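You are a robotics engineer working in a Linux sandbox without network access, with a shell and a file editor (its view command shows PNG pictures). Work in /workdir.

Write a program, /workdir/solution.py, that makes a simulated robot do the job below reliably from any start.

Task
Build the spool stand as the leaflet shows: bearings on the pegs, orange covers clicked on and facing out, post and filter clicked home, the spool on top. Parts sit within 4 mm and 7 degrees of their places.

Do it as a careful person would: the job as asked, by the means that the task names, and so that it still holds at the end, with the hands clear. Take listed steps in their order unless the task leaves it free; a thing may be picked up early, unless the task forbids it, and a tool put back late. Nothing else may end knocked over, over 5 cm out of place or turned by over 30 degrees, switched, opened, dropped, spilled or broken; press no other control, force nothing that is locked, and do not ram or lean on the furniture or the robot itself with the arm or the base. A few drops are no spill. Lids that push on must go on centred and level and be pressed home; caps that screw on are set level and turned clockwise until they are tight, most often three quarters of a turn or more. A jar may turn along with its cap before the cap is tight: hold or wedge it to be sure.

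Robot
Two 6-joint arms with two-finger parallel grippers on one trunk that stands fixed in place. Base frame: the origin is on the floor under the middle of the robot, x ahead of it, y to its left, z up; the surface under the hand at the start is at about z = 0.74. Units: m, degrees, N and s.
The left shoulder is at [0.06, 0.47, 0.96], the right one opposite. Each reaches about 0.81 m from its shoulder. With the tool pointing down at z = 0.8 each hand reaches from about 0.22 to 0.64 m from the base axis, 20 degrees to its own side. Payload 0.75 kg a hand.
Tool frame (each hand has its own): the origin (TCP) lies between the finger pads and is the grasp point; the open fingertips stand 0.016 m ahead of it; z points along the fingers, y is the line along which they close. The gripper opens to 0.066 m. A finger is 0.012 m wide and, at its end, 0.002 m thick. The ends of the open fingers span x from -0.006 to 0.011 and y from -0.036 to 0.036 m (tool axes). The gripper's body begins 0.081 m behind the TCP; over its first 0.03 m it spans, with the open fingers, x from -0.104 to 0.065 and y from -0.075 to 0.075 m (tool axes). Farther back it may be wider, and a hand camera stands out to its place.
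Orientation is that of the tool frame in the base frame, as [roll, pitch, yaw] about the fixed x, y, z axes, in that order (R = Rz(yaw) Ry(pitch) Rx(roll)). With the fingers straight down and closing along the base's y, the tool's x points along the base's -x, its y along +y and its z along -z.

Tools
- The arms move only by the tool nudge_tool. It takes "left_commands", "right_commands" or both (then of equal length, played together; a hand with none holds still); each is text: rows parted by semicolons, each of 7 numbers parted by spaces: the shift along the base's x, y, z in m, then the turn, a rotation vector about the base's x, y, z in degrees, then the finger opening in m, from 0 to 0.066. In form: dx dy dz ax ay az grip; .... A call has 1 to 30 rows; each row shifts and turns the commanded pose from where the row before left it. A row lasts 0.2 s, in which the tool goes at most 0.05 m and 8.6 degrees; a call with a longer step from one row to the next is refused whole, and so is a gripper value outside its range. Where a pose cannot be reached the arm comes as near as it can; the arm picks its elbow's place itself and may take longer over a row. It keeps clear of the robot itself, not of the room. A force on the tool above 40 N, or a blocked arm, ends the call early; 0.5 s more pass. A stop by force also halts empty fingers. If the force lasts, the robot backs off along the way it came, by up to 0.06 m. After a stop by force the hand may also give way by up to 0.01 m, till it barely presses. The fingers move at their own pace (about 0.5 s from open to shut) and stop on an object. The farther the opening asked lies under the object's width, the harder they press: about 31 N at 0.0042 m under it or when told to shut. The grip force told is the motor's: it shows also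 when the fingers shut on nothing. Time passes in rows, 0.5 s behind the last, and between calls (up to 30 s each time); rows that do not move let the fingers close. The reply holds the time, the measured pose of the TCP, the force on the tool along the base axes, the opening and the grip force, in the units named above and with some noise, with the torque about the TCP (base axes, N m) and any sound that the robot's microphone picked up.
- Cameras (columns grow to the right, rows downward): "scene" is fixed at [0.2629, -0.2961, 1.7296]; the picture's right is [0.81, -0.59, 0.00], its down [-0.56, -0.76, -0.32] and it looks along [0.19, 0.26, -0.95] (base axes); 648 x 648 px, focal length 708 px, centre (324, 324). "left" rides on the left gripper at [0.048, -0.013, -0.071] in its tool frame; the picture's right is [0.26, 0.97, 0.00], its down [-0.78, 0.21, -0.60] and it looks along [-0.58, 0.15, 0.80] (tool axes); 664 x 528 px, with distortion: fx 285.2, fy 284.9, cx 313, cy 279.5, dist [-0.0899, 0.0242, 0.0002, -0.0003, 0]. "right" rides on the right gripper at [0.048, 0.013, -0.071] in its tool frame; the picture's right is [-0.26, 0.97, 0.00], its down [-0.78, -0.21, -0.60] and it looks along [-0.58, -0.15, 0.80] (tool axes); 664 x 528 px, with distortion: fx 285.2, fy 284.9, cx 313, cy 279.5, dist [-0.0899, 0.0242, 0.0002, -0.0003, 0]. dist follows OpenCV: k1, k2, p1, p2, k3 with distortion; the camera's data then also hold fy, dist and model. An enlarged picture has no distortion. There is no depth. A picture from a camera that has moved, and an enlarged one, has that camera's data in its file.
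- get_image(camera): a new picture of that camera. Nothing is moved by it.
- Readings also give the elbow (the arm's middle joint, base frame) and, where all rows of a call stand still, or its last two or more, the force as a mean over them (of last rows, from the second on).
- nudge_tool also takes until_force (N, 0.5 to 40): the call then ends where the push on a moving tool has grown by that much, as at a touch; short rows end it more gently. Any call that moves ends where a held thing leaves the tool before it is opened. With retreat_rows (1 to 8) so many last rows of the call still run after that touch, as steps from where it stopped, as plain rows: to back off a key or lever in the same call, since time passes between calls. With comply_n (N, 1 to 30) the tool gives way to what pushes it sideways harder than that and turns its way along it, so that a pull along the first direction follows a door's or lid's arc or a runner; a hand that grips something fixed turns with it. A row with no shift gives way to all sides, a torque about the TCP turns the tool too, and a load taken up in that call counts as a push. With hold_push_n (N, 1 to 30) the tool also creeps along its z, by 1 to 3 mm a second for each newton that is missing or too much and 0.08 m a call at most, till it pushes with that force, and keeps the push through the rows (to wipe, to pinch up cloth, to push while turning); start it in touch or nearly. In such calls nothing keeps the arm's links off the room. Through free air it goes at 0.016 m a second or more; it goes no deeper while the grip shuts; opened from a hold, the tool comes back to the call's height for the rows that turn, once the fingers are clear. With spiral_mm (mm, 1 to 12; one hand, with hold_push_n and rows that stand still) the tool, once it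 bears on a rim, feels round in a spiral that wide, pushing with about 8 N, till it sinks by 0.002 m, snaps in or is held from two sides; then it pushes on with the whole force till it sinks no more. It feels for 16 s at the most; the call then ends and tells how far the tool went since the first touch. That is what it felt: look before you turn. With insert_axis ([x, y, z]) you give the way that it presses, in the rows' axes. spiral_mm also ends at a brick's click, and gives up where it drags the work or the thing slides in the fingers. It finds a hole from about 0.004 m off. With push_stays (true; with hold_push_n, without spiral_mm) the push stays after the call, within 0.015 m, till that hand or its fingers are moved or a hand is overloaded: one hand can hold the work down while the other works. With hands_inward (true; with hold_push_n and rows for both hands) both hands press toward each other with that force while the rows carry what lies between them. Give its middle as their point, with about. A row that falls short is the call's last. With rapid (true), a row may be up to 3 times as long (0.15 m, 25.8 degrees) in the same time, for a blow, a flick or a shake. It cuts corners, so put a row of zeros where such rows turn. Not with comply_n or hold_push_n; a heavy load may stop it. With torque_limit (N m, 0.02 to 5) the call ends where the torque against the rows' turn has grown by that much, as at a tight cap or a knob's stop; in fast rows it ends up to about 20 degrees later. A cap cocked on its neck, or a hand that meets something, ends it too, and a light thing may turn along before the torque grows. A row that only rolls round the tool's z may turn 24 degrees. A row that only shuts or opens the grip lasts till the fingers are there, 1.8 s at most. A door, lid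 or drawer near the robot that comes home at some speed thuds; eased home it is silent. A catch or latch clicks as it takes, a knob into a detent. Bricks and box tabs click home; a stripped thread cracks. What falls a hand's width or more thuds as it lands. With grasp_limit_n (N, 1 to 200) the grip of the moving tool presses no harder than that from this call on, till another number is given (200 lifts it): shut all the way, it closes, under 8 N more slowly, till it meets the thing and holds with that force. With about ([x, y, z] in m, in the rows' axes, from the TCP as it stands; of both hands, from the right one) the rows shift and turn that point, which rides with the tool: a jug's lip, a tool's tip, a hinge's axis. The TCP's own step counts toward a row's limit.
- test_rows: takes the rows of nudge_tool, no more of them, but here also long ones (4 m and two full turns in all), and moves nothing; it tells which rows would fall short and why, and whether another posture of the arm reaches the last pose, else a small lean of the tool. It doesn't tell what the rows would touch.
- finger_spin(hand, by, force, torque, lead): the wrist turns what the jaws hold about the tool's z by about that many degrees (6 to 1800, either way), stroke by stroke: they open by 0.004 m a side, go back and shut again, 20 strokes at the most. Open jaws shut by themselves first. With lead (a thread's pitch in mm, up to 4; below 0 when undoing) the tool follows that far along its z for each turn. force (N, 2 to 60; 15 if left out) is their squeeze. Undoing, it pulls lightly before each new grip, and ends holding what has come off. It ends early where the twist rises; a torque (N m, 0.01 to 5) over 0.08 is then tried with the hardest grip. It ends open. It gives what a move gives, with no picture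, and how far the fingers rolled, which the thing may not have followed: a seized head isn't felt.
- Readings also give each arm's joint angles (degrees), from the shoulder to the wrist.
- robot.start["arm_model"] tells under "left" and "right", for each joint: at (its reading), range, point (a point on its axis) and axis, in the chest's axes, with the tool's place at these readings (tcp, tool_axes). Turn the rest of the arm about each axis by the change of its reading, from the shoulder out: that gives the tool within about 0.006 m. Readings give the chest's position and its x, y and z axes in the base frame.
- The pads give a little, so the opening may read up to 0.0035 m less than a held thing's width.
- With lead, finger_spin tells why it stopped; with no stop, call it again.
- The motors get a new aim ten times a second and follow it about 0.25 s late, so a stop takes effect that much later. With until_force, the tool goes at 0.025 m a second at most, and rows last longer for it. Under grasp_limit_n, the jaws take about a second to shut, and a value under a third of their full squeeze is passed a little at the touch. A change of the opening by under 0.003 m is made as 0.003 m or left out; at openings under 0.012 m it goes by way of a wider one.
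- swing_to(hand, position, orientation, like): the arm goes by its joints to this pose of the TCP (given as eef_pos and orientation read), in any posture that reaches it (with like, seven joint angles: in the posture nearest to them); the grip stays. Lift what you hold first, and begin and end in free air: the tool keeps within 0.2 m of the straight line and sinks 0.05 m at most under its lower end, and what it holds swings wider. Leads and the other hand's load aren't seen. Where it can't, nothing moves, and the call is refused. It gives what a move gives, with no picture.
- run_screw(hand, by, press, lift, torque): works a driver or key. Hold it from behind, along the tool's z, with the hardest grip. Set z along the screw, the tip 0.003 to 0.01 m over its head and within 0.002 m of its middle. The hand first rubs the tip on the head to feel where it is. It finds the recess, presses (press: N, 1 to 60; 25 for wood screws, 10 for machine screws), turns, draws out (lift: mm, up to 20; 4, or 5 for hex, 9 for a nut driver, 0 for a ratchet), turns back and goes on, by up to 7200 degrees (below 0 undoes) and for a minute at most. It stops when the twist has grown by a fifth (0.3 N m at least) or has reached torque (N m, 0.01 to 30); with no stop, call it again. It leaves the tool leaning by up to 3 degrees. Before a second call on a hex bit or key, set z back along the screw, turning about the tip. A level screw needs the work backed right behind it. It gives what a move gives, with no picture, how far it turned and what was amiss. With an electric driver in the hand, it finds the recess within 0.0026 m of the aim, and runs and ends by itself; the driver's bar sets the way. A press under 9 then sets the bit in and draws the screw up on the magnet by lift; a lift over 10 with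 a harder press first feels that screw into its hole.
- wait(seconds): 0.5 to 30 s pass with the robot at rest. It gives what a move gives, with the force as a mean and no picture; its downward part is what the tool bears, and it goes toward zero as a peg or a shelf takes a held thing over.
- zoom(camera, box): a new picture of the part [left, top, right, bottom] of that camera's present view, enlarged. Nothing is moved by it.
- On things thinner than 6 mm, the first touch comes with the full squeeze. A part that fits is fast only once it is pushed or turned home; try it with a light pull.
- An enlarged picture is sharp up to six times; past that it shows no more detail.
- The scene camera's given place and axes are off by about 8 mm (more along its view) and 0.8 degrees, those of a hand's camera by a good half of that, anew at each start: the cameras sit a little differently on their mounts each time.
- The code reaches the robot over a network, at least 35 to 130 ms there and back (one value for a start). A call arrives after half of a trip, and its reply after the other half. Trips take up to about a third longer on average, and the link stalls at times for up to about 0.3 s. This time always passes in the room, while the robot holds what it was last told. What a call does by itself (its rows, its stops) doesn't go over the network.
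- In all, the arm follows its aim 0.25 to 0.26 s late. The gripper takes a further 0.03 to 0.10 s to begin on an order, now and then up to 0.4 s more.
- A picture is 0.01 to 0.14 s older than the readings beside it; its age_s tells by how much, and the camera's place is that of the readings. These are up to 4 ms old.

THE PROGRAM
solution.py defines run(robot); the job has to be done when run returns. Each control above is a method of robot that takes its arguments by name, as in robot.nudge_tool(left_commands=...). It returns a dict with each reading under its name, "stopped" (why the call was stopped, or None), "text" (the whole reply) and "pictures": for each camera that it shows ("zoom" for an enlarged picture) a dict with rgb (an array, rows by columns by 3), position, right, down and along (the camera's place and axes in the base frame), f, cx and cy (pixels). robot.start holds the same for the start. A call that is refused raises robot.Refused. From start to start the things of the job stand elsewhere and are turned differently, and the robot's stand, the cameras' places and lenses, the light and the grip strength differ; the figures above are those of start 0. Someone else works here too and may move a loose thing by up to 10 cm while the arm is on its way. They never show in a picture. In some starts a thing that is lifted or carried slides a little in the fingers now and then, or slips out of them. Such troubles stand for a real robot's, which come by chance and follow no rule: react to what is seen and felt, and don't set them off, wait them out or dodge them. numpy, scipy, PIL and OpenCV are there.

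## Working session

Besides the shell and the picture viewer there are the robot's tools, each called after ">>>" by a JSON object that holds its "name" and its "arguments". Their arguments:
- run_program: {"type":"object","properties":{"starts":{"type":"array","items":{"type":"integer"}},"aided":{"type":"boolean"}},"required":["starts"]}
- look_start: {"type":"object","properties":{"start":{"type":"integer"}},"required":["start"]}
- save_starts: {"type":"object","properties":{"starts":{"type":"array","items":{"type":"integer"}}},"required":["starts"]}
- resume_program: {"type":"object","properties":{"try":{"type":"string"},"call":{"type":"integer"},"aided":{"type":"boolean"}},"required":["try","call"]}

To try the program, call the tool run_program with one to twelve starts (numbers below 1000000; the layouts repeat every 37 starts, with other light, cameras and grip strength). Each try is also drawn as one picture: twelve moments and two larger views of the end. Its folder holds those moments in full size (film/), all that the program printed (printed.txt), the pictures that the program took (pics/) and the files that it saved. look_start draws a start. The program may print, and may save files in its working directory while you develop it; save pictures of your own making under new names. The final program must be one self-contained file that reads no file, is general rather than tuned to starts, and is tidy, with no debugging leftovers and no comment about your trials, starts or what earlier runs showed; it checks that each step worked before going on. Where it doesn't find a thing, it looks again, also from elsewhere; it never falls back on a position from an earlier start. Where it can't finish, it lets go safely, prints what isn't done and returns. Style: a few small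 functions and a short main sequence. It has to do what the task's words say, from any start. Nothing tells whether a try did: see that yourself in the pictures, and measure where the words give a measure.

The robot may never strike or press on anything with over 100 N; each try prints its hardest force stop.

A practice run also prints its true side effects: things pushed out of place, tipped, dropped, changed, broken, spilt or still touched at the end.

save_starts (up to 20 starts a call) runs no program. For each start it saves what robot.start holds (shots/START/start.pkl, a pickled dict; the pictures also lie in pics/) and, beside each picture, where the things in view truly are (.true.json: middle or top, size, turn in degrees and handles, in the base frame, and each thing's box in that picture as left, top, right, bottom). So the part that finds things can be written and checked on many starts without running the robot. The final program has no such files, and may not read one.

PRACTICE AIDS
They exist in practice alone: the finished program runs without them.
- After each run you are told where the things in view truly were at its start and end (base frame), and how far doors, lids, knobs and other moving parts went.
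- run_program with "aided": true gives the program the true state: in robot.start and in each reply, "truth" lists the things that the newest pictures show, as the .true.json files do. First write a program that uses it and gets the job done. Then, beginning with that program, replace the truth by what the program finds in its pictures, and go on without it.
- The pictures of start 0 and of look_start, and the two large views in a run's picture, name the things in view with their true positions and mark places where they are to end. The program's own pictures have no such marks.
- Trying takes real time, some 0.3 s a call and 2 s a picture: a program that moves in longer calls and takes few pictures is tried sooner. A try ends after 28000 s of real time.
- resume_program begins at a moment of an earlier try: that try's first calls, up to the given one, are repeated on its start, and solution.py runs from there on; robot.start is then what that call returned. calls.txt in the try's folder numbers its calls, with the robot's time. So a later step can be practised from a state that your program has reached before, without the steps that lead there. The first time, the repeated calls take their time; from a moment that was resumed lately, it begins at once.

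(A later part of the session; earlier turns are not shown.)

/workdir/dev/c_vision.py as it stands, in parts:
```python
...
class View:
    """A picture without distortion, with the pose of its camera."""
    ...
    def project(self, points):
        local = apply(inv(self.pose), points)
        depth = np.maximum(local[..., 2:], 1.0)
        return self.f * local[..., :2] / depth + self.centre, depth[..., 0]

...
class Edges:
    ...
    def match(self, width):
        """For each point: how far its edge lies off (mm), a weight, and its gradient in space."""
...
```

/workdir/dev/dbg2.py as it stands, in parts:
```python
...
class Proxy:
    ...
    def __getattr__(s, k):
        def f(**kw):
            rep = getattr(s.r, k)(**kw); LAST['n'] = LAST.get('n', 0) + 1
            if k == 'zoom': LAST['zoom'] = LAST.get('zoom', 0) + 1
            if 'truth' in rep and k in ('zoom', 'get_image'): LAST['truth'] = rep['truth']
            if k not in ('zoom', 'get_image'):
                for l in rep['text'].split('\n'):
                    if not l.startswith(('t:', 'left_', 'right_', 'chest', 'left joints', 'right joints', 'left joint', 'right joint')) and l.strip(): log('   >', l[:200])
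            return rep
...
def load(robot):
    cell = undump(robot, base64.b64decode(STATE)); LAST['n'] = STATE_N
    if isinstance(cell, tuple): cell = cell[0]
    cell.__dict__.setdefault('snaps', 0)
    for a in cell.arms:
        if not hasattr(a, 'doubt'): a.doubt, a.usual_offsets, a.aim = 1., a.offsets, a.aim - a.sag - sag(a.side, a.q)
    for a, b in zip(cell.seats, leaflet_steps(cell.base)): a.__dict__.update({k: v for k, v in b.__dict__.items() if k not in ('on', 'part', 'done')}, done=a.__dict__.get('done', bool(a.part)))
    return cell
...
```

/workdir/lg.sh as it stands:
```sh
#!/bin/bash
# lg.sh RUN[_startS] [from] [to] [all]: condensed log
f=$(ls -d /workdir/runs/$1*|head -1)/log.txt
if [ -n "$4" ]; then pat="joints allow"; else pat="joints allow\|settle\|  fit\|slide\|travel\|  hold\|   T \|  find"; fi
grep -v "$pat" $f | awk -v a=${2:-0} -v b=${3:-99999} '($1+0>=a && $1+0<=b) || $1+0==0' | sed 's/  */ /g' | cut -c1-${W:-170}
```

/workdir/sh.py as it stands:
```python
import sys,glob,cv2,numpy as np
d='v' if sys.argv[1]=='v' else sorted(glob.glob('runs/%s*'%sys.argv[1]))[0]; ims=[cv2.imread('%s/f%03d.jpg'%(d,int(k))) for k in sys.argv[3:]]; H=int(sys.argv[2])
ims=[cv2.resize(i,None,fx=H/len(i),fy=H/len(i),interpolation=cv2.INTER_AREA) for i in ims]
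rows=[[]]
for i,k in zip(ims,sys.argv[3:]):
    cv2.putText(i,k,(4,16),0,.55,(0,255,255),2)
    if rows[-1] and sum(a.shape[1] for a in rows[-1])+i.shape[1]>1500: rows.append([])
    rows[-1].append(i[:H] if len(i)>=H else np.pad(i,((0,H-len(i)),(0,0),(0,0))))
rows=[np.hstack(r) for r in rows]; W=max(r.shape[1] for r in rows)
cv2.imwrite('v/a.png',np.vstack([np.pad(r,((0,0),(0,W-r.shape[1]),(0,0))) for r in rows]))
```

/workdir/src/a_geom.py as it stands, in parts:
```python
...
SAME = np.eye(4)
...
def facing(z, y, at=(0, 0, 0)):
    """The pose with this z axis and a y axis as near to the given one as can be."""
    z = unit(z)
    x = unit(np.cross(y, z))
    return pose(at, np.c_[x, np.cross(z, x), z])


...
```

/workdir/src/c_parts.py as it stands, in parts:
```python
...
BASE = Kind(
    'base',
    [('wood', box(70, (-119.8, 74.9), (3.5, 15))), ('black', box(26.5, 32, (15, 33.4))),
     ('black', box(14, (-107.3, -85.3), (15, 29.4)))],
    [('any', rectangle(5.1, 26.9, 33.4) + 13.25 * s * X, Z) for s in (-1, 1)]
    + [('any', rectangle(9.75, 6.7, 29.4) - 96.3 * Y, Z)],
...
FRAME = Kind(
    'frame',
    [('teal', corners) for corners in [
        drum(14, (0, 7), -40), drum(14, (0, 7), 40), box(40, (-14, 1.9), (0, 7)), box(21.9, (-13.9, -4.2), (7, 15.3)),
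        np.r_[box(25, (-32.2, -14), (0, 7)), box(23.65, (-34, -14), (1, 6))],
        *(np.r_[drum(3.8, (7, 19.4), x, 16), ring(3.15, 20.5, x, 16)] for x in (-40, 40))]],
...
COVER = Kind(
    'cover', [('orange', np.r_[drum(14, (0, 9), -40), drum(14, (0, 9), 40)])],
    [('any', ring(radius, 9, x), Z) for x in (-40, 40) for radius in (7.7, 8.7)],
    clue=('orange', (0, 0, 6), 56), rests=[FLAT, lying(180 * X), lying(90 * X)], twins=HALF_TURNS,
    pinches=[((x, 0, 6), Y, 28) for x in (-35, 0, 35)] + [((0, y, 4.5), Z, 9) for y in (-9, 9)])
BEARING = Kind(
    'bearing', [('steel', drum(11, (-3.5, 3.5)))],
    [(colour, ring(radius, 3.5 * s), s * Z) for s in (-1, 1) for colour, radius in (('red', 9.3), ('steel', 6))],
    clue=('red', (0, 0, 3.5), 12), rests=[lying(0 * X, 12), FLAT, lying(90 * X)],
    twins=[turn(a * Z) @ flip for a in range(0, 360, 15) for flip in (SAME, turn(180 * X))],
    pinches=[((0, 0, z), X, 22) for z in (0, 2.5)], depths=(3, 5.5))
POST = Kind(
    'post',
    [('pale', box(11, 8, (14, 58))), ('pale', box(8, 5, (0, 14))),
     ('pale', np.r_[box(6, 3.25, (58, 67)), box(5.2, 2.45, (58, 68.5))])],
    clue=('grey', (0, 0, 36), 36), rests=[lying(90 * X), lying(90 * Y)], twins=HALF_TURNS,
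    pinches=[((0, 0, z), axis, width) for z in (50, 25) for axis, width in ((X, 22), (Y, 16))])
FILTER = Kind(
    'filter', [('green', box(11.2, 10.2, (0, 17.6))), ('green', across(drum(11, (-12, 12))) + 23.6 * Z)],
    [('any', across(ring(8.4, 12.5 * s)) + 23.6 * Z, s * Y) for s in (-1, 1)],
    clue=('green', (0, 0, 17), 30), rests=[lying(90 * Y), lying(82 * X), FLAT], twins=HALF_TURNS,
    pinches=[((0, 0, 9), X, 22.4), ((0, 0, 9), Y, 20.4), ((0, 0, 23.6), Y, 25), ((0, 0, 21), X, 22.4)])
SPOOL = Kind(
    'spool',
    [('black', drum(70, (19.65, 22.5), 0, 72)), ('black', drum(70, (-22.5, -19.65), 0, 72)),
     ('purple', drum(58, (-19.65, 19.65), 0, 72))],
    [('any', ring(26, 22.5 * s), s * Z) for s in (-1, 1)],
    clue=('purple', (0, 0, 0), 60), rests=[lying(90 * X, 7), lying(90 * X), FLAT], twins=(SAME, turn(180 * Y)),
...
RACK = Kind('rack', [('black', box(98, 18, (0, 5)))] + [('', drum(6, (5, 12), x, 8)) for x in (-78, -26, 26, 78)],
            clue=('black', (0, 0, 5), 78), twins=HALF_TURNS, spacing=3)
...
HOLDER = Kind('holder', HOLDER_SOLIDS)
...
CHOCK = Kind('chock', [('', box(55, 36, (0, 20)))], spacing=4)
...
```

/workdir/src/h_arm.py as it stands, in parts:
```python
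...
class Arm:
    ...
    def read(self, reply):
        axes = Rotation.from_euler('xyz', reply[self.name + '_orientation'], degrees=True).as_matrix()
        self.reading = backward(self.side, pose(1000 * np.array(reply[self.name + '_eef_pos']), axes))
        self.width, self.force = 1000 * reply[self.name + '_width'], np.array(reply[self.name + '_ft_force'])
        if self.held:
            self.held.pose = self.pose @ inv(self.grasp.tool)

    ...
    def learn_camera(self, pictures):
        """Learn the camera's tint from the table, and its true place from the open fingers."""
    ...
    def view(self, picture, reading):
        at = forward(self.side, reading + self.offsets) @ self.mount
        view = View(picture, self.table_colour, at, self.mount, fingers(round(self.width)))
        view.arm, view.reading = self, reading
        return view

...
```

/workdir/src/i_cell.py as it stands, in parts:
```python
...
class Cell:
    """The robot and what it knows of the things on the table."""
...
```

```bash
cd /workdir && sed -i "s/('t:', 'left_'/('t:', 'stops so', 'left_'/" dev/dbg2.py && ./lg.sh 026 826 945 all | grep -v "stops so\|grip\|travel left\|   T \|find" | cut -c1-200 | grep -v "travel right \[ *\(330\|420\|400\|310\|290\|280\|380\|520\|450\)\." ; ls runs/026_start11/f*.jpg | wc -l
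```

```text
 826 14 slide right [ 368. -160.5 850.3] miss [ 0.8 1.2 -0.9 -0.2 -0. -0.1] F [-0.9 1. -7.6]
 826 14 DONE 7 cover
 826 16 route post 1.1 1 at [-3.6 0. 60. ] z [ 0. 0. -1.] y [ 0. -1. 0.] w 16 tw 0 => None
 827 16 travel right [ 314.5 -273.9 853.9] miss [-0.2 -1.1 -0.8 0. 0. 0.2] q [ 37. 8. 123. 1. 52. 43.]
 828 16 fit f013 pos 0.30 pos[ -5.2 2.4 0.1 -0. -0.1 -11.7] R[-4. -1.1 5.4 -0.1 0.6 -1.4]
 828 16 TROUBLE the post is not where it was < take < pick
 828 16 T stand base [ 386. -138. 756.] 80.0 0 [0.74, 0.773]
 828 16 T roller frame [ 360. -154. 779.] -10.0 93 [0.754, 0.803]
 828 16 T ball bearing [ 328. -105. 789.] 170.0 89 [0.774, 0.803]
 828 16 T ball bearing [ 320. -149. 789.] -16.0 88 [0.774, 0.803]
 828 16 T roller frame [ 367. -114. 779.] 170.0 93 [0.754, 0.803]
 828 16 T ball bearing [ 399. -163. 789.] -7.0 90 [0.773, 0.804]
 828 16 T small spool [ 470. -326. 817.] -1.0 90 [0.747, 0.887]
 828 16 T frame cover [ 369. -103. 788.] 170.0 93 [0.774, 0.803]
 828 16 T frame cover [ 358. -164. 788.] -10.0 93 [0.774, 0.803]
 828 16 T guide post [ 301. -276. 780.] -96.0 0 [0.745, 0.814]
 828 16 T dust filter [ 399. -254. 751.] -16.0 90 [0.74, 0.762]
 828 16 T post holder [ 301. -276. 749.] -96.0 0 [0.74, 0.759]
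 828 16 T spool chock [ 470. -326. 750.] -91.0 0 [0.74, 0.76]
 828 16 T red tape gun [414. 549. 769.] 10.0 0 [0.74, 0.798]
 828 16 T bearing rack [489. 147. 748.] -90.0 0 [0.74, 0.757]
 831 16 slide left [ 286.4 400. 1080.6] miss [-0.6 -0.5 0.5 -0. -0.2 -0.1] F [-0.2 0.8 -5.4]
 834 16 slide right [ 320.3 -275.9 892.4] miss [ 0.3 0.4 0.2 -0.2 0.3 0.1] F [ 0. 0.7 -7.3]
 854 33 offsets [-0.6 -0. -0.6 1. -0.3 1.5] [-2.2 -0.1 -0.2 4. 0.4 1.9]
 854 40 SURVEY base[ 392. -140. 758.] spoo[ 474. -329. 819.] choc[ 476. -328. 750.] leaf[ 774. -110. 875.] rack[498. 147. 746.] filt[ 405. -257. 751.] hold[ 305. -278. 74
 854 41 route post 1.1 1 at [ 3.6 -0. 60. ] z [-0. 0. -1.] y [0. 1. 0.] w 16 tw 0 => None
 855 41 travel right [ 305.1 -274.1 855.4] miss [-1.6 -0.5 -3.7 -0.1 0.1 -0.4] q [ 39. 6. 126. 0. 48. -45.]
 856 41 fit f014 pos 0.48 pos[-7. 6.2 -0.1 -0.3 0.1 -3.5] R[ 3.7 -5.3 -9.6 1.8 -4. -0.4]
 857 41 slide right [ 298.3 -267.6 827.3] miss [ 3.6 0.2 3.7 0.3 -0.5 0.3] F [-3.1 -5.3 9.3]
 860 41 settle right False miss [ 3.6 0.4 3.6 0. 0.4 -0.2] F [-2.4 -4. 18. ]
 861 41 fit f015 pos 0.46 pos[-3.9 -2.2 -0.3 0.2 -0.5 5.9] R[-0.1 -0.1 -1.9 -0.4 0.3 0. ]
 862 41 > stopped in row 4 (right hand): the force on the tool passed its limit at 56 N (the readings are from after the stop); the commanded pose is now the measured one
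 862 41 TROUBLE the right arm was stopped: stopped in row 4 (right hand): the force on the tool passed its limit at 56 N (the readings are from after the stop); the comma
 862 41 T stand base [ 386. -138. 756.] 80.0 0 [0.74, 0.773]
 862 41 T roller frame [ 360. -154. 779.] -10.0 93 [0.754, 0.803]
 862 41 T ball bearing [ 328. -105. 789.] 170.0 89 [0.774, 0.803]
 862 41 T ball bearing [ 320. -149. 789.] -16.0 88 [0.774, 0.803]
 862 41 T roller frame [ 367. -114. 779.] 170.0 93 [0.754, 0.803]
 862 41 T ball bearing [ 399. -163. 789.] -7.0 90 [0.773, 0.804]
 862 41 T small spool [ 470. -326. 817.] -1.0 90 [0.747, 0.887]
 862 41 T frame cover [ 369. -103. 788.] 170.0 93 [0.774, 0.803]
 862 41 T frame cover [ 358. -164. 788.] -10.0 93 [0.774, 0.803]
 862 41 T guide post [ 300. -274. 780.] -96.0 2 [0.745, 0.815]
 862 41 T dust filter [ 399. -254. 751.] -16.0 90 [0.74, 0.762]
 862 41 T post holder [ 300. -275. 749.] -96.0 0 [0.74, 0.759]
 862 41 T spool chock [ 470. -326. 750.] -91.0 0 [0.74, 0.76]
 862 41 T red tape gun [414. 549. 769.] 10.0 0 [0.74, 0.798]
 862 41 T bearing rack [489. 147. 748.] -90.0 0 [0.74, 0.757]
 865 41 slide left [ 286.9 397.9 1082.8] miss [ 1.8 -0.7 -0.6 -0. -0.1 -0. ] F [ 0.5 0.7 -5.5]
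 868 41 slide right [ 304.7 -267.6 878.1] miss [-0.2 0.1 -0.9 -0.3 0.3 0.4] F [ 1.9 0.5 -6.9]
 904 68 offsets [-0.6 -0. -0.6 1. -0.3 1.3] [-2.2 -0.1 -0.2 4. 0.4 2.1]
 904 82 SURVEY base[ 393. -139. 758.] spoo[ 474. -329. 818.] choc[ 476. -328. 750.] leaf[ 774. -110. 875.] rack[499. 147. 746.] filt[ 405. -256. 751.] hold[ 306. -275. 75
 904 83 route post 1.1 1 at [ 3.6 -0. 60. ] z [-0. 0. -1.] y [0. 1. 0.] w 16 tw 0 => None
 905 83 travel right [ 306.5 -271.8 855.7] miss [-0.6 0.6 -2.2 -0. 0.5 -0. ] q [ 39. 6. 125. 1. 49. -46.]
 906 83 fit f016 pos 0.39 pos[-5.8 2.3 -0. -0.1 0.2 -5.7] R[ 1.2 -4.2 -0.2 3.4 -1.6 -0.7]
 907 83 slide right [ 301.3 -269.2 827.7] miss [ 0.5 0.5 0.7 0.2 -0.2 0.1] F [-6.1 -6.1 1.6]
 907 83 settle right True miss [ 0.5 0.5 0.7 0.2 -0.2 0.1] F [-6.1 -6.1 1.6]
 908 83 fit f017 pos 0.62 pos[-4.5 0.1 -0. -0.4 -0.8 6.7]
 909 83 > stopped in row 4 (right hand): the force on the tool passed its limit at 46 N (the readings are from after the stop); the commanded pose is now the measured one
 909 83 TROUBLE the right arm was stopped: stopped in row 4 (right hand): the force on the tool passed its limit at 46 N (the readings are from after the stop); the comma
 909 83 T stand base [ 386. -138. 756.] 80.0 0 [0.74, 0.773]
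 909 83 T roller frame [ 360. -154. 779.] -10.0 93 [0.754, 0.803]
 909 83 T ball bearing [ 328. -105. 789.] 170.0 89 [0.774, 0.803]
 909 83 T ball bearing [ 320. -149. 789.] -16.0 88 [0.774, 0.803]
 909 83 T roller frame [ 367. -114. 779.] 170.0 93 [0.754, 0.803]
 909 83 T ball bearing [ 399. -163. 789.] -7.0 90 [0.773, 0.804]
 909 83 T small spool [ 470. -326. 817.] -1.0 90 [0.747, 0.887]
 909 83 T frame cover [ 369. -103. 788.] 170.0 93 [0.774, 0.803]
 909 83 T frame cover [ 358. -164. 788.] -10.0 93 [0.774, 0.803]
 909 83 T guide post [ 301. -275. 780.] -96.0 0 [0.745, 0.814]
 909 83 T dust filter [ 399. -254. 751.] -16.0 90 [0.74, 0.762]
 909 83 T post holder [ 301. -275. 749.] -96.0 0 [0.74, 0.759]
 909 83 T spool chock [ 470. -326. 750.] -91.0 0 [0.74, 0.76]
 909 83 T red tape gun [414. 549. 769.] 10.0 0 [0.74, 0.798]
 909 83 T bearing rack [489. 147. 748.] -90.0 0 [0.74, 0.757]
 912 83 slide left [ 287.2 400. 1082.8] miss [ 1.9 -0.1 -0. -0.1 -0.1 0. ] F [-1.8 1.3 -5.6]
 915 83 slide right [ 307.5 -270.1 867. ] miss [-1.8 0.4 -0.9 0.1 0.3 -0.1] F [ 0.2 -0.4 -7.9]
 935 95 offsets [-0.6 -0. -0.6 1. -0.3 1.4] [-2.2 -0.1 -0.2 4. 0.4 2.1]
 935 101 SURVEY base[ 392. -140. 758.] spoo[ 474. -329. 818.] choc[ 476. -328. 750.] leaf[ 774. -110. 875.] rack[498. 146. 746.] filt[ 405. -256. 750.] hold[ 304. -276. 7
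 935 101 route post 1.1 1 at [ 3.6 -0. 60. ] z [-0. 0. -1.] y [0. 1. 0.] w 16 tw 0 => None
 936 102 travel right [ 304.1 -272. 855.5] miss [ 1.3 -1.4 -2.3 -0. 0.2 -0.3] q [ 39. 6. 126. -0. 48. -45.]
 937 102 fit f018 pos 0.46 pos[ -6.4 5.9 -0.1 -0.1 0. -11. ] R[ 3.6 -4.9 -10.4 1.4 -1.2 -1.3]
 938 102 slide right [ 299.5 -265.3 827.4] miss [ 2.1 -0.6 4.6 0.2 -0.5 0.3] F [ 3.3 -1.7 13.4]
 941 102 settle right False miss [ 3.6 0.2 4.1 0.1 -0. -0.7] F [ -5.6 -11.6 23.9]
 942 102 fit f019 pos 0.31 pos[ 2.9 1.8 0.1 -0.1 0.1 -0.9]
 942 102 TROUBLE the post is not where it was < take < pick
 942 102 T stand base [ 386. -138. 756.] 80.0 0 [0.74, 0.773]
 942 102 T roller frame [ 360. -154. 779.] -10.0 93 [0.754, 0.803]
 942 102 T ball bearing [ 328. -105. 789.] 170.0 89 [0.774, 0.803]
 942 102 T ball bearing [ 320. -149. 789.] -16.0 88 [0.774, 0.803]
 942 102 T roller frame [ 367. -114. 779.] 170.0 93 [0.754, 0.803]
 942 102 T ball bearing [ 399. -163. 789.] -7.0 90 [0.773, 0.804]
 942 102 T small spool [ 470. -326. 817.] -1.0 90 [0.747, 0.887]
 942 102 T frame cover [ 369. -103. 788.] 170.0 93 [0.774, 0.803]
 942 102 T frame cover [ 358. -164. 788.] -10.0 93 [0.774, 0.803]
 942 102 T guide post [ 300. -273. 780.] -96.0 1 [0.745, 0.814]
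 942 102 T dust filter [ 399. -254. 751.] -16.0 90 [0.74, 0.762]
 942 102 T post holder [ 300. -274. 749.] -96.0 0 [0.74, 0.759]
 942 102 T spool chock [ 470. -326. 750.] -91.0 0 [0.74, 0.76]
 942 102 T red tape gun [414. 549. 769.] 10.0 0 [0.74, 0.798]
 942 102 T bearing rack [489. 147. 748.] -90.0 0 [0.74, 0.757]
 945 102 slide left [ 287.6 399. 1084.2] miss [ 3.1 -0.2 -3.2 0.2 0.7 0.1] F [-6.1 2.8 -5.6]
28
```

```bash
cd /workdir && sed -i 's/pat="joints allow"/pat="joints allow\\|stops so\\|   T "/; s/pat="joints allow\\|settle/pat="joints allow\\|stops so\\|settle/' lg.sh && python3 sh.py 026 480 13 14 15 16 17 18
```

```text
(no output)
```

View /workdir/v/a.png

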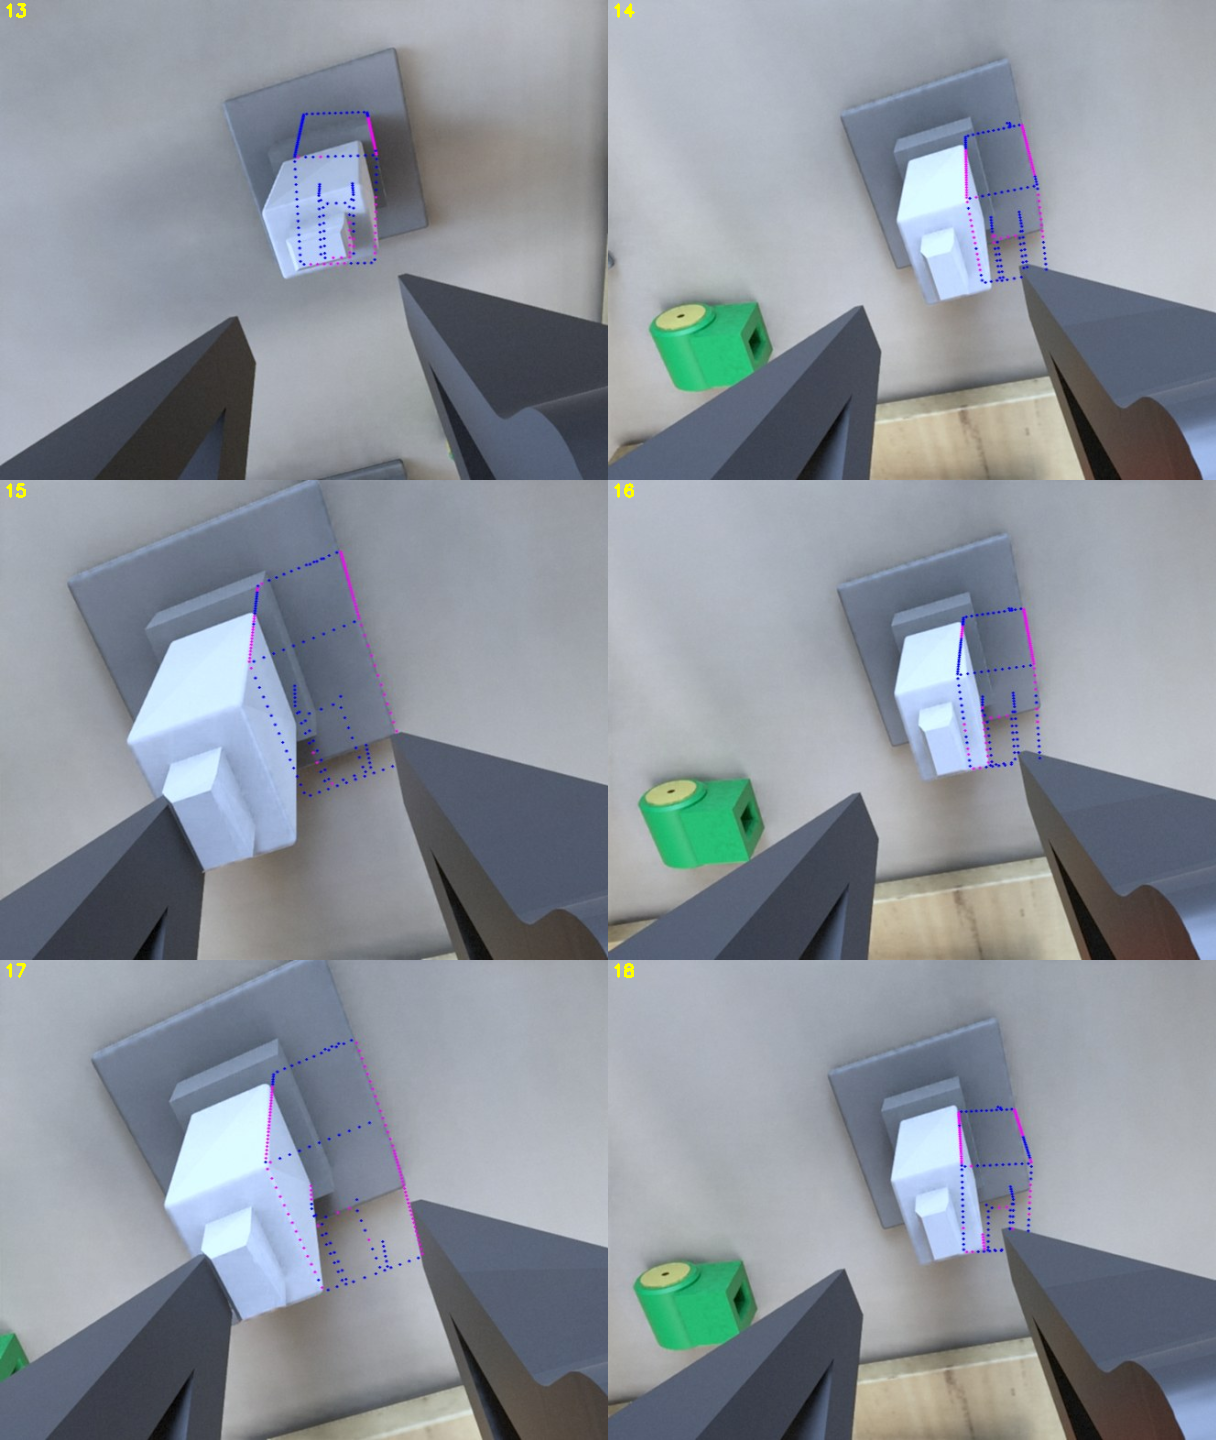

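```bash
cd /workdir && cat v/sur.py; cat v/h.py | head -40; ls runs/011_start0 | head -30; ls runs/011_start0/pics | head -40 | tr '\n' ' '
```

```text
from det import *
import multiprocessing as mp
class A: pass
def one(s):
    V=views(s); arms=[A(),A()]; T=things(s); o=[]
    for a,sd in zip(arms,(-1,1)): a.side=sd
    for v in V: v.arm=arms[v.h=='right']; v.reading=v.q
    o.append(str(s))
    for v,p in zip(V,pickle.load(open(f'v/pose{s}.pkl','rb'))): v.pose=p
    known=[STAND]
    for kind,n in ((BASE,1),(SPOOL,1),(LEAFLET,1),(RACK,1),(FRAME,2),(COVER,2),(FILTER,1),(HELD_POST,1),(BEARING,4)):
        t0=time.time(); f=find(V,kind,known); known+=[b for _,b in f[:n]]
        kk=HOLDER if kind is HELD_POST else kind
        o.append(kind.name[:4]+' %.0fs '%(time.time()-t0)+' '.join('%.2f/%.0f'%(c,min([norm((b.middle-1e3*np.array(t['centre']))[:2]) for t in T if NAMES.get(t['name']) is kk]+[999])) for c,b in f[:n+1]))
    print(' | '.join(o),flush=True)
cv2.setNumThreads(1)
with mp.Pool(2) as p: p.map(one,list(map(int,sys.argv[1:])) or STARTS,1)
import sys,pickle,time,glob,json; sys.path[:0]=['/workdir']
from tools import *
for f in ('a_geom','b_shapes','c_parts','d_vision','e_kin','f_survey','g_plan'): exec(open(f'/workdir/src/{f}.py').read())
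np.set_printoptions(suppress=True,precision=2,linewidth=170)
def overlay(view, edges, gamma=.7, scale=1):
    im = np.ascontiguousarray((np.clip(view.rgb*.62,0,1) ** gamma * 255).astype(np.uint8))
    if scale != 1: im = cv2.resize(im, None, fx=scale, fy=scale, interpolation=cv2.INTER_CUBIC)
    for e in edges:
        if e.view is not view or not e.count: continue
        world, off, w, _ = e.match(0.3)
        for u, k in zip((view.project(world)[0] + .5) * scale - .5, w):
            cv2.circle(im, tuple(int(round(a * 16)) for a in u), 12, (255, 0, 255) if k > .4 else (0, 0, 255), -1, cv2.LINE_AA, 4)
    return im
STARTS=(0,1,2,3,4,5,7,9,11,13,16,19)
def campose(p): return facing(p['along'],p['down'],1000*np.asarray(p['position']))

def things(s):
    out={}
    for f in glob.glob(f'/workdir/shots/{s}/pics/*.true.json'):
        for t in json.load(open(f))['things']: out[(t['name'],tuple(t['centre']))]=t
    try:
        for r in pickle.load(open(f'/workdir/runs/011_start{s}/rec.pkl','rb')):
            for t in r[4]: out[(t['name'],tuple(t['centre']))]=t
    except FileNotFoundError: pass
    return list(out.values())
NAMES={'stand base':BASE,'roller frame':FRAME,'frame cover':COVER,'ball bearing':BEARING,'guide post':POST,'dust filter':FILTER,'small spool':SPOOL,'bearing rack':RACK,'post holder':HOLDER,'leaflet':LEAFLET}
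SIDE={'left':-1,'right':1}
def ik(s,T): return backward(s,T)
fk=forward
def reading(r, h): return pose(1000 * np.array(r[h + '_eef_pos']), Rotation.from_euler('xyz', r[h + '_orientation'], degrees=True).as_matrix())
def layout(s):
    out=[]
    for t in things(s):
        k=NAMES.get(t['name'],CHOCK if t['name']=='spool chock' else None)
        if k is None: continue
        T=turn((t['yaw']+(90 if k is CHOCK else 0))*Z)@k.rests[0]; c=1e3*np.array(t['centre'])
        if k is POST: T[2,3]+=5.5
        T[:2,3]=c[:2]-apply(T,k.middle)[:2]
        if k is HOLDER: k=Kind('holder',[('grey', box(25, 25, (0, 5))), ('grey', box(14, 11, (5, 19)))])
        if not any(b.shape.name==k.name and norm(b.pose[:3,3]-T[:3,3])<5 for b in out): out.append(Body(k,T))
calls.txt
film
film.png
log.txt
pics
printed.txt
rec.pkl
solution.py
000_left.json 000_left.png 000_right.json 000_right.png 000_scene.json 000_scene.png 002_zoom.json 002_zoom.png 004_zoom.json 004_zoom.png 007_zoom.json 007_zoom.png 009_zoom.json 009_zoom.png 013_zoom.json 013_zoom.png 015_zoom.json 015_zoom.png 017_zoom.json 017_zoom.png 021_zoom.json 021_zoom.png 023_zoom.json 023_zoom.png 026_zoom.json 026_zoom.png 028_zoom.json 028_zoom.png 032_zoom.json 032_zoom.png 034_zoom.json 034_zoom.png 036_zoom.json 036_zoom.png 
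```

```bash
cd /workdir && cat v/det.py | head -30; cat dev/e1.py | head -30; python3 - <<'EOF'
import pickle
r=pickle.load(open('runs/011_start0/rec.pkl','rb'))
for x in r: print(x[0], x[1], {k:(v if k in('f',) else '') for k,v in x[2].items()} if isinstance(x[2],dict) and 0 else type(x[2]), type(x[3]))
EOF
```

```text
from h import *
def views(s):
    rec=pickle.load(open(f'runs/011_start{s}/rec.pkl','rb')); out=[]
    for k in (0,7):
        h=rec[k][1]; tab=np.median(np.vstack([rec[k+i][3]['rgb'][20:200].reshape(-1,3) for i in (0,1)]),0)
        M=inv(reading(rec[k][2],h))@campose(rec[k][3]); nowhere=Shape([('',box(1,1,1)-500)])
        V=[View(rec[k+i][3],tab,M.copy(),M,nowhere) for i in range(4)]
        F=Body(fingers(66),SAME); F.pose=align(V[0],[F],14)[1]
        fit(V,[F],[([F],SAME,[6,6,6,.4,.4,.4])],6); M1=inv(F.pose)@M
        if __name__=='__main__' and 0: print(s,h,gap(M,M1))
        for i,v in enumerate(V):
            v.h=h; v.q=ik(SIDE[h],reading(rec[k+i][2],h)); v.mount=M1; v.fingers=fingers(66); v.pose=fk(SIDE[h],v.q)@M1
        out+=V
    return out
if __name__=='__main__':
  for s in map(int,sys.argv[1:]):
    T=things(s); V=views(s); E=[]
    for kind in (BASE,RACK,FRAME,COVER,BEARING,FILTER,SPOOL,HOLDER,LEAFLET):
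        t0=time.time(); o=[]
        for i,v in enumerate(V):
            for e in sightings(v,kind,[20,20,20,5,5,10]):
                d=min([norm(e.body.middle-1e3*np.array(t['centre'])) for t in T if NAMES.get(t['name']) is kind]+[999])
                o.append('%d:c%.2f s%.2f v%.2f d%.0f'%(i,e.contrast,support([e],e.body),e.count/e.whole,d)); E.append(e)
        print(s,kind.name,'%.1fs'%(time.time()-t0),' | '.join(o))
    mont([overlay(v,E)[:400] for v in V],'v/a.png',3)
def experiment(robot):
    if STATE: cell = load(robot)
    else:
        cell = Cell(robot); cell.survey(); save(cell, 'survey')
        for b in cell.things: log(b.shape.name, b.middle)
    for i, seat in enumerate(cell.seats[:2]):
        if seat.part: continue
        arm = next((a for a in cell.arms if a.held), None) or fetch(cell, seat); part = arm.held; save(cell, 'held%d' % i)
        offer(arm, seat)
        def g(reach): gauge(arm, seat, reach); log('MISS', miss(seat, part)); tru(['frame', 'base'])
        g(4); arm.slide(seat.goal(seat.depth + 3) @ arm.grasp.tool); aim_at(arm, seat, seat.depth + 3, 1, 4)
        g(2); aim_at(arm, seat, seat.depth + 1, .6, 12)
        for out in (seat.depth - 4, 8, 2, -2, -5, -9):
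            arm.slide(seat.goal(out) @ arm.grasp.tool, 0)
            if out in (8, -2, -9): g(2)
        arm.slide(arm.pose, 0); arm.held = None; seat.part = part
        arm.grip(arm.grasp.width + 6); arm.slide(backed(arm.pose, 50)); arm.opening = 66
        arm.look(); tru(['frame', 'base']); save(cell, 'done%d' % i)
survey left <class 'dict'> <class 'dict'>
survey left <class 'dict'> <class 'dict'>
survey left <class 'dict'> <class 'dict'>
survey left <class 'dict'> <class 'dict'>
finger left <class 'dict'> <class 'dict'>
finger left <class 'dict'> <class 'dict'>
finger left <class 'dict'> <class 'dict'>
survey right <class 'dict'> <class 'dict'>
survey right <class 'dict'> <class 'dict'>
survey right <class 'dict'> <class 'dict'>
survey right <class 'dict'> <class 'dict'>
finger right <class 'dict'> <class 'dict'>
finger right <class 'dict'> <class 'dict'>
finger right <class 'dict'> <class 'dict'>
```

```bash
cd /workdir && ls shots | tr '\n' ' '; cat > v/off.py <<'EOF'
# offline survey on the recordings of run 011
import sys,os,glob,json,pickle,time
os.chdir('/workdir'); sys.path[:0]=['/workdir']
for f in sorted(glob.glob('/workdir/src/*.py')): exec(open(f).read())
np.set_printoptions(suppress=True,precision=1,linewidth=200); cv2.setNumThreads(1)
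STARTS=(0,1,2,3,4,5,7,9,11,13,16,19)
NAMES={'stand base':BASE,'roller frame':FRAME,'frame cover':COVER,'ball bearing':BEARING,'guide post':POST,'dust filter':FILTER,'small spool':SPOOL,'bearing rack':RACK,'post holder':HOLDER,'spool chock':CHOCK}
def things(s):
    out={}
    for f in glob.glob(f'/workdir/shots/{s}/pics/*.true.json'):
        for t in json.load(open(f))['things']: out[(t['name'],tuple(t['centre']))]=t
    for r in pickle.load(open(f'/workdir/runs/011_start{s}/rec.pkl','rb')):
        for t in r[4]: out[(t['name'],tuple(t['centre']))]=t
    return list(out.values())
def overlay(view, edges):
    im = np.ascontiguousarray((np.clip(view.rgb * .62, 0, 1) ** .7 * 255).astype(np.uint8))
    for e in edges:
        if e.view is not view or not e.count: continue
        world, off, w, _ = e.match(0.3)
        for u, k in zip(view.project(world)[0], w):
            cv2.circle(im, tuple(int(round(a * 16)) for a in np.clip(u, -999, 9999)), 10, (255, 0, 255) if k > .4 else (0, 0, 255), -1, cv2.LINE_AA, 4)
    return im
class Fake: pass
def offline(s):
    rec=pickle.load(open(f'runs/011_start{s}/rec.pkl','rb')); r=Fake(); r.start=pickle.load(open(f'shots/{s}/start.pkl','rb'))
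    cell=Cell(r); V=[]
    for arm,k in zip(cell.arms,(0,7)):
        shots=[]
        for x in rec[k:k+4]: arm.read(x[2]); shots.append((x[3],arm.reading))
        arm.learn_camera([p for p,_ in shots]); V+=[arm.view(*x) for x in shots]
    cell.park=lambda arm:None; cell.look_round=lambda arm,posts:[v for v in V if v.arm is arm]
    return cell,V
EOF
cat > v/pc.py <<'EOF'
exec(open('/workdir/v/off.py').read())
rows=[]
for s in STARTS:
    rec=pickle.load(open(f'runs/011_start{s}/rec.pkl','rb')); c=1e3*np.array(next(t for t in things(s) if t['name']=='guide post')['centre'])
    tab=np.median(np.vstack([rec[7+i][3]['rgb'][20:200].reshape(-1,3) for i in (0,1)]),0); ims=[]
    for x in rec[7:11]:
        p=x[3]; v=View(p,tab,facing(p['along'],p['down'],1000*np.asarray(p['position'])),SAME,None); u=v.project(c)[0].astype(int)
        if (u>40).all() and (u<v.size-40).all(): ims.append(cv2.resize(np.uint8(np.clip(v.rgb[u[1]-40:u[1]+40,u[0]-40:u[0]+40]*150,0,255)),None,fx=3,fy=3,interpolation=cv2.INTER_CUBIC))
    ims=(ims+[np.zeros((240,240,3),np.uint8)]*2)[:2]; rows.append(np.hstack(ims)); print(s,tab)
cv2.imwrite('v/a.png',np.vstack([np.hstack(rows[i:i+3]) for i in range(0,12,3)])[...,::-1])
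EOF
python3 v/pc.py
```

```text
0 1 10 11 12 13 14 15 16 17 18 19 2 3 4 5 6 7 8 9 0 [172. 160. 129.]
1 [169. 155. 130.]
2 [254. 244. 199.]
3 [193. 167. 130.]
4 [167. 150. 119.]
5 [176. 158. 127.]
7 [192. 167. 132.]
9 [180. 160. 130.]
11 [188. 157. 116.]
13 [231. 209. 167.]
16 [158. 132. 102.]
19 [191. 173. 139.]
```

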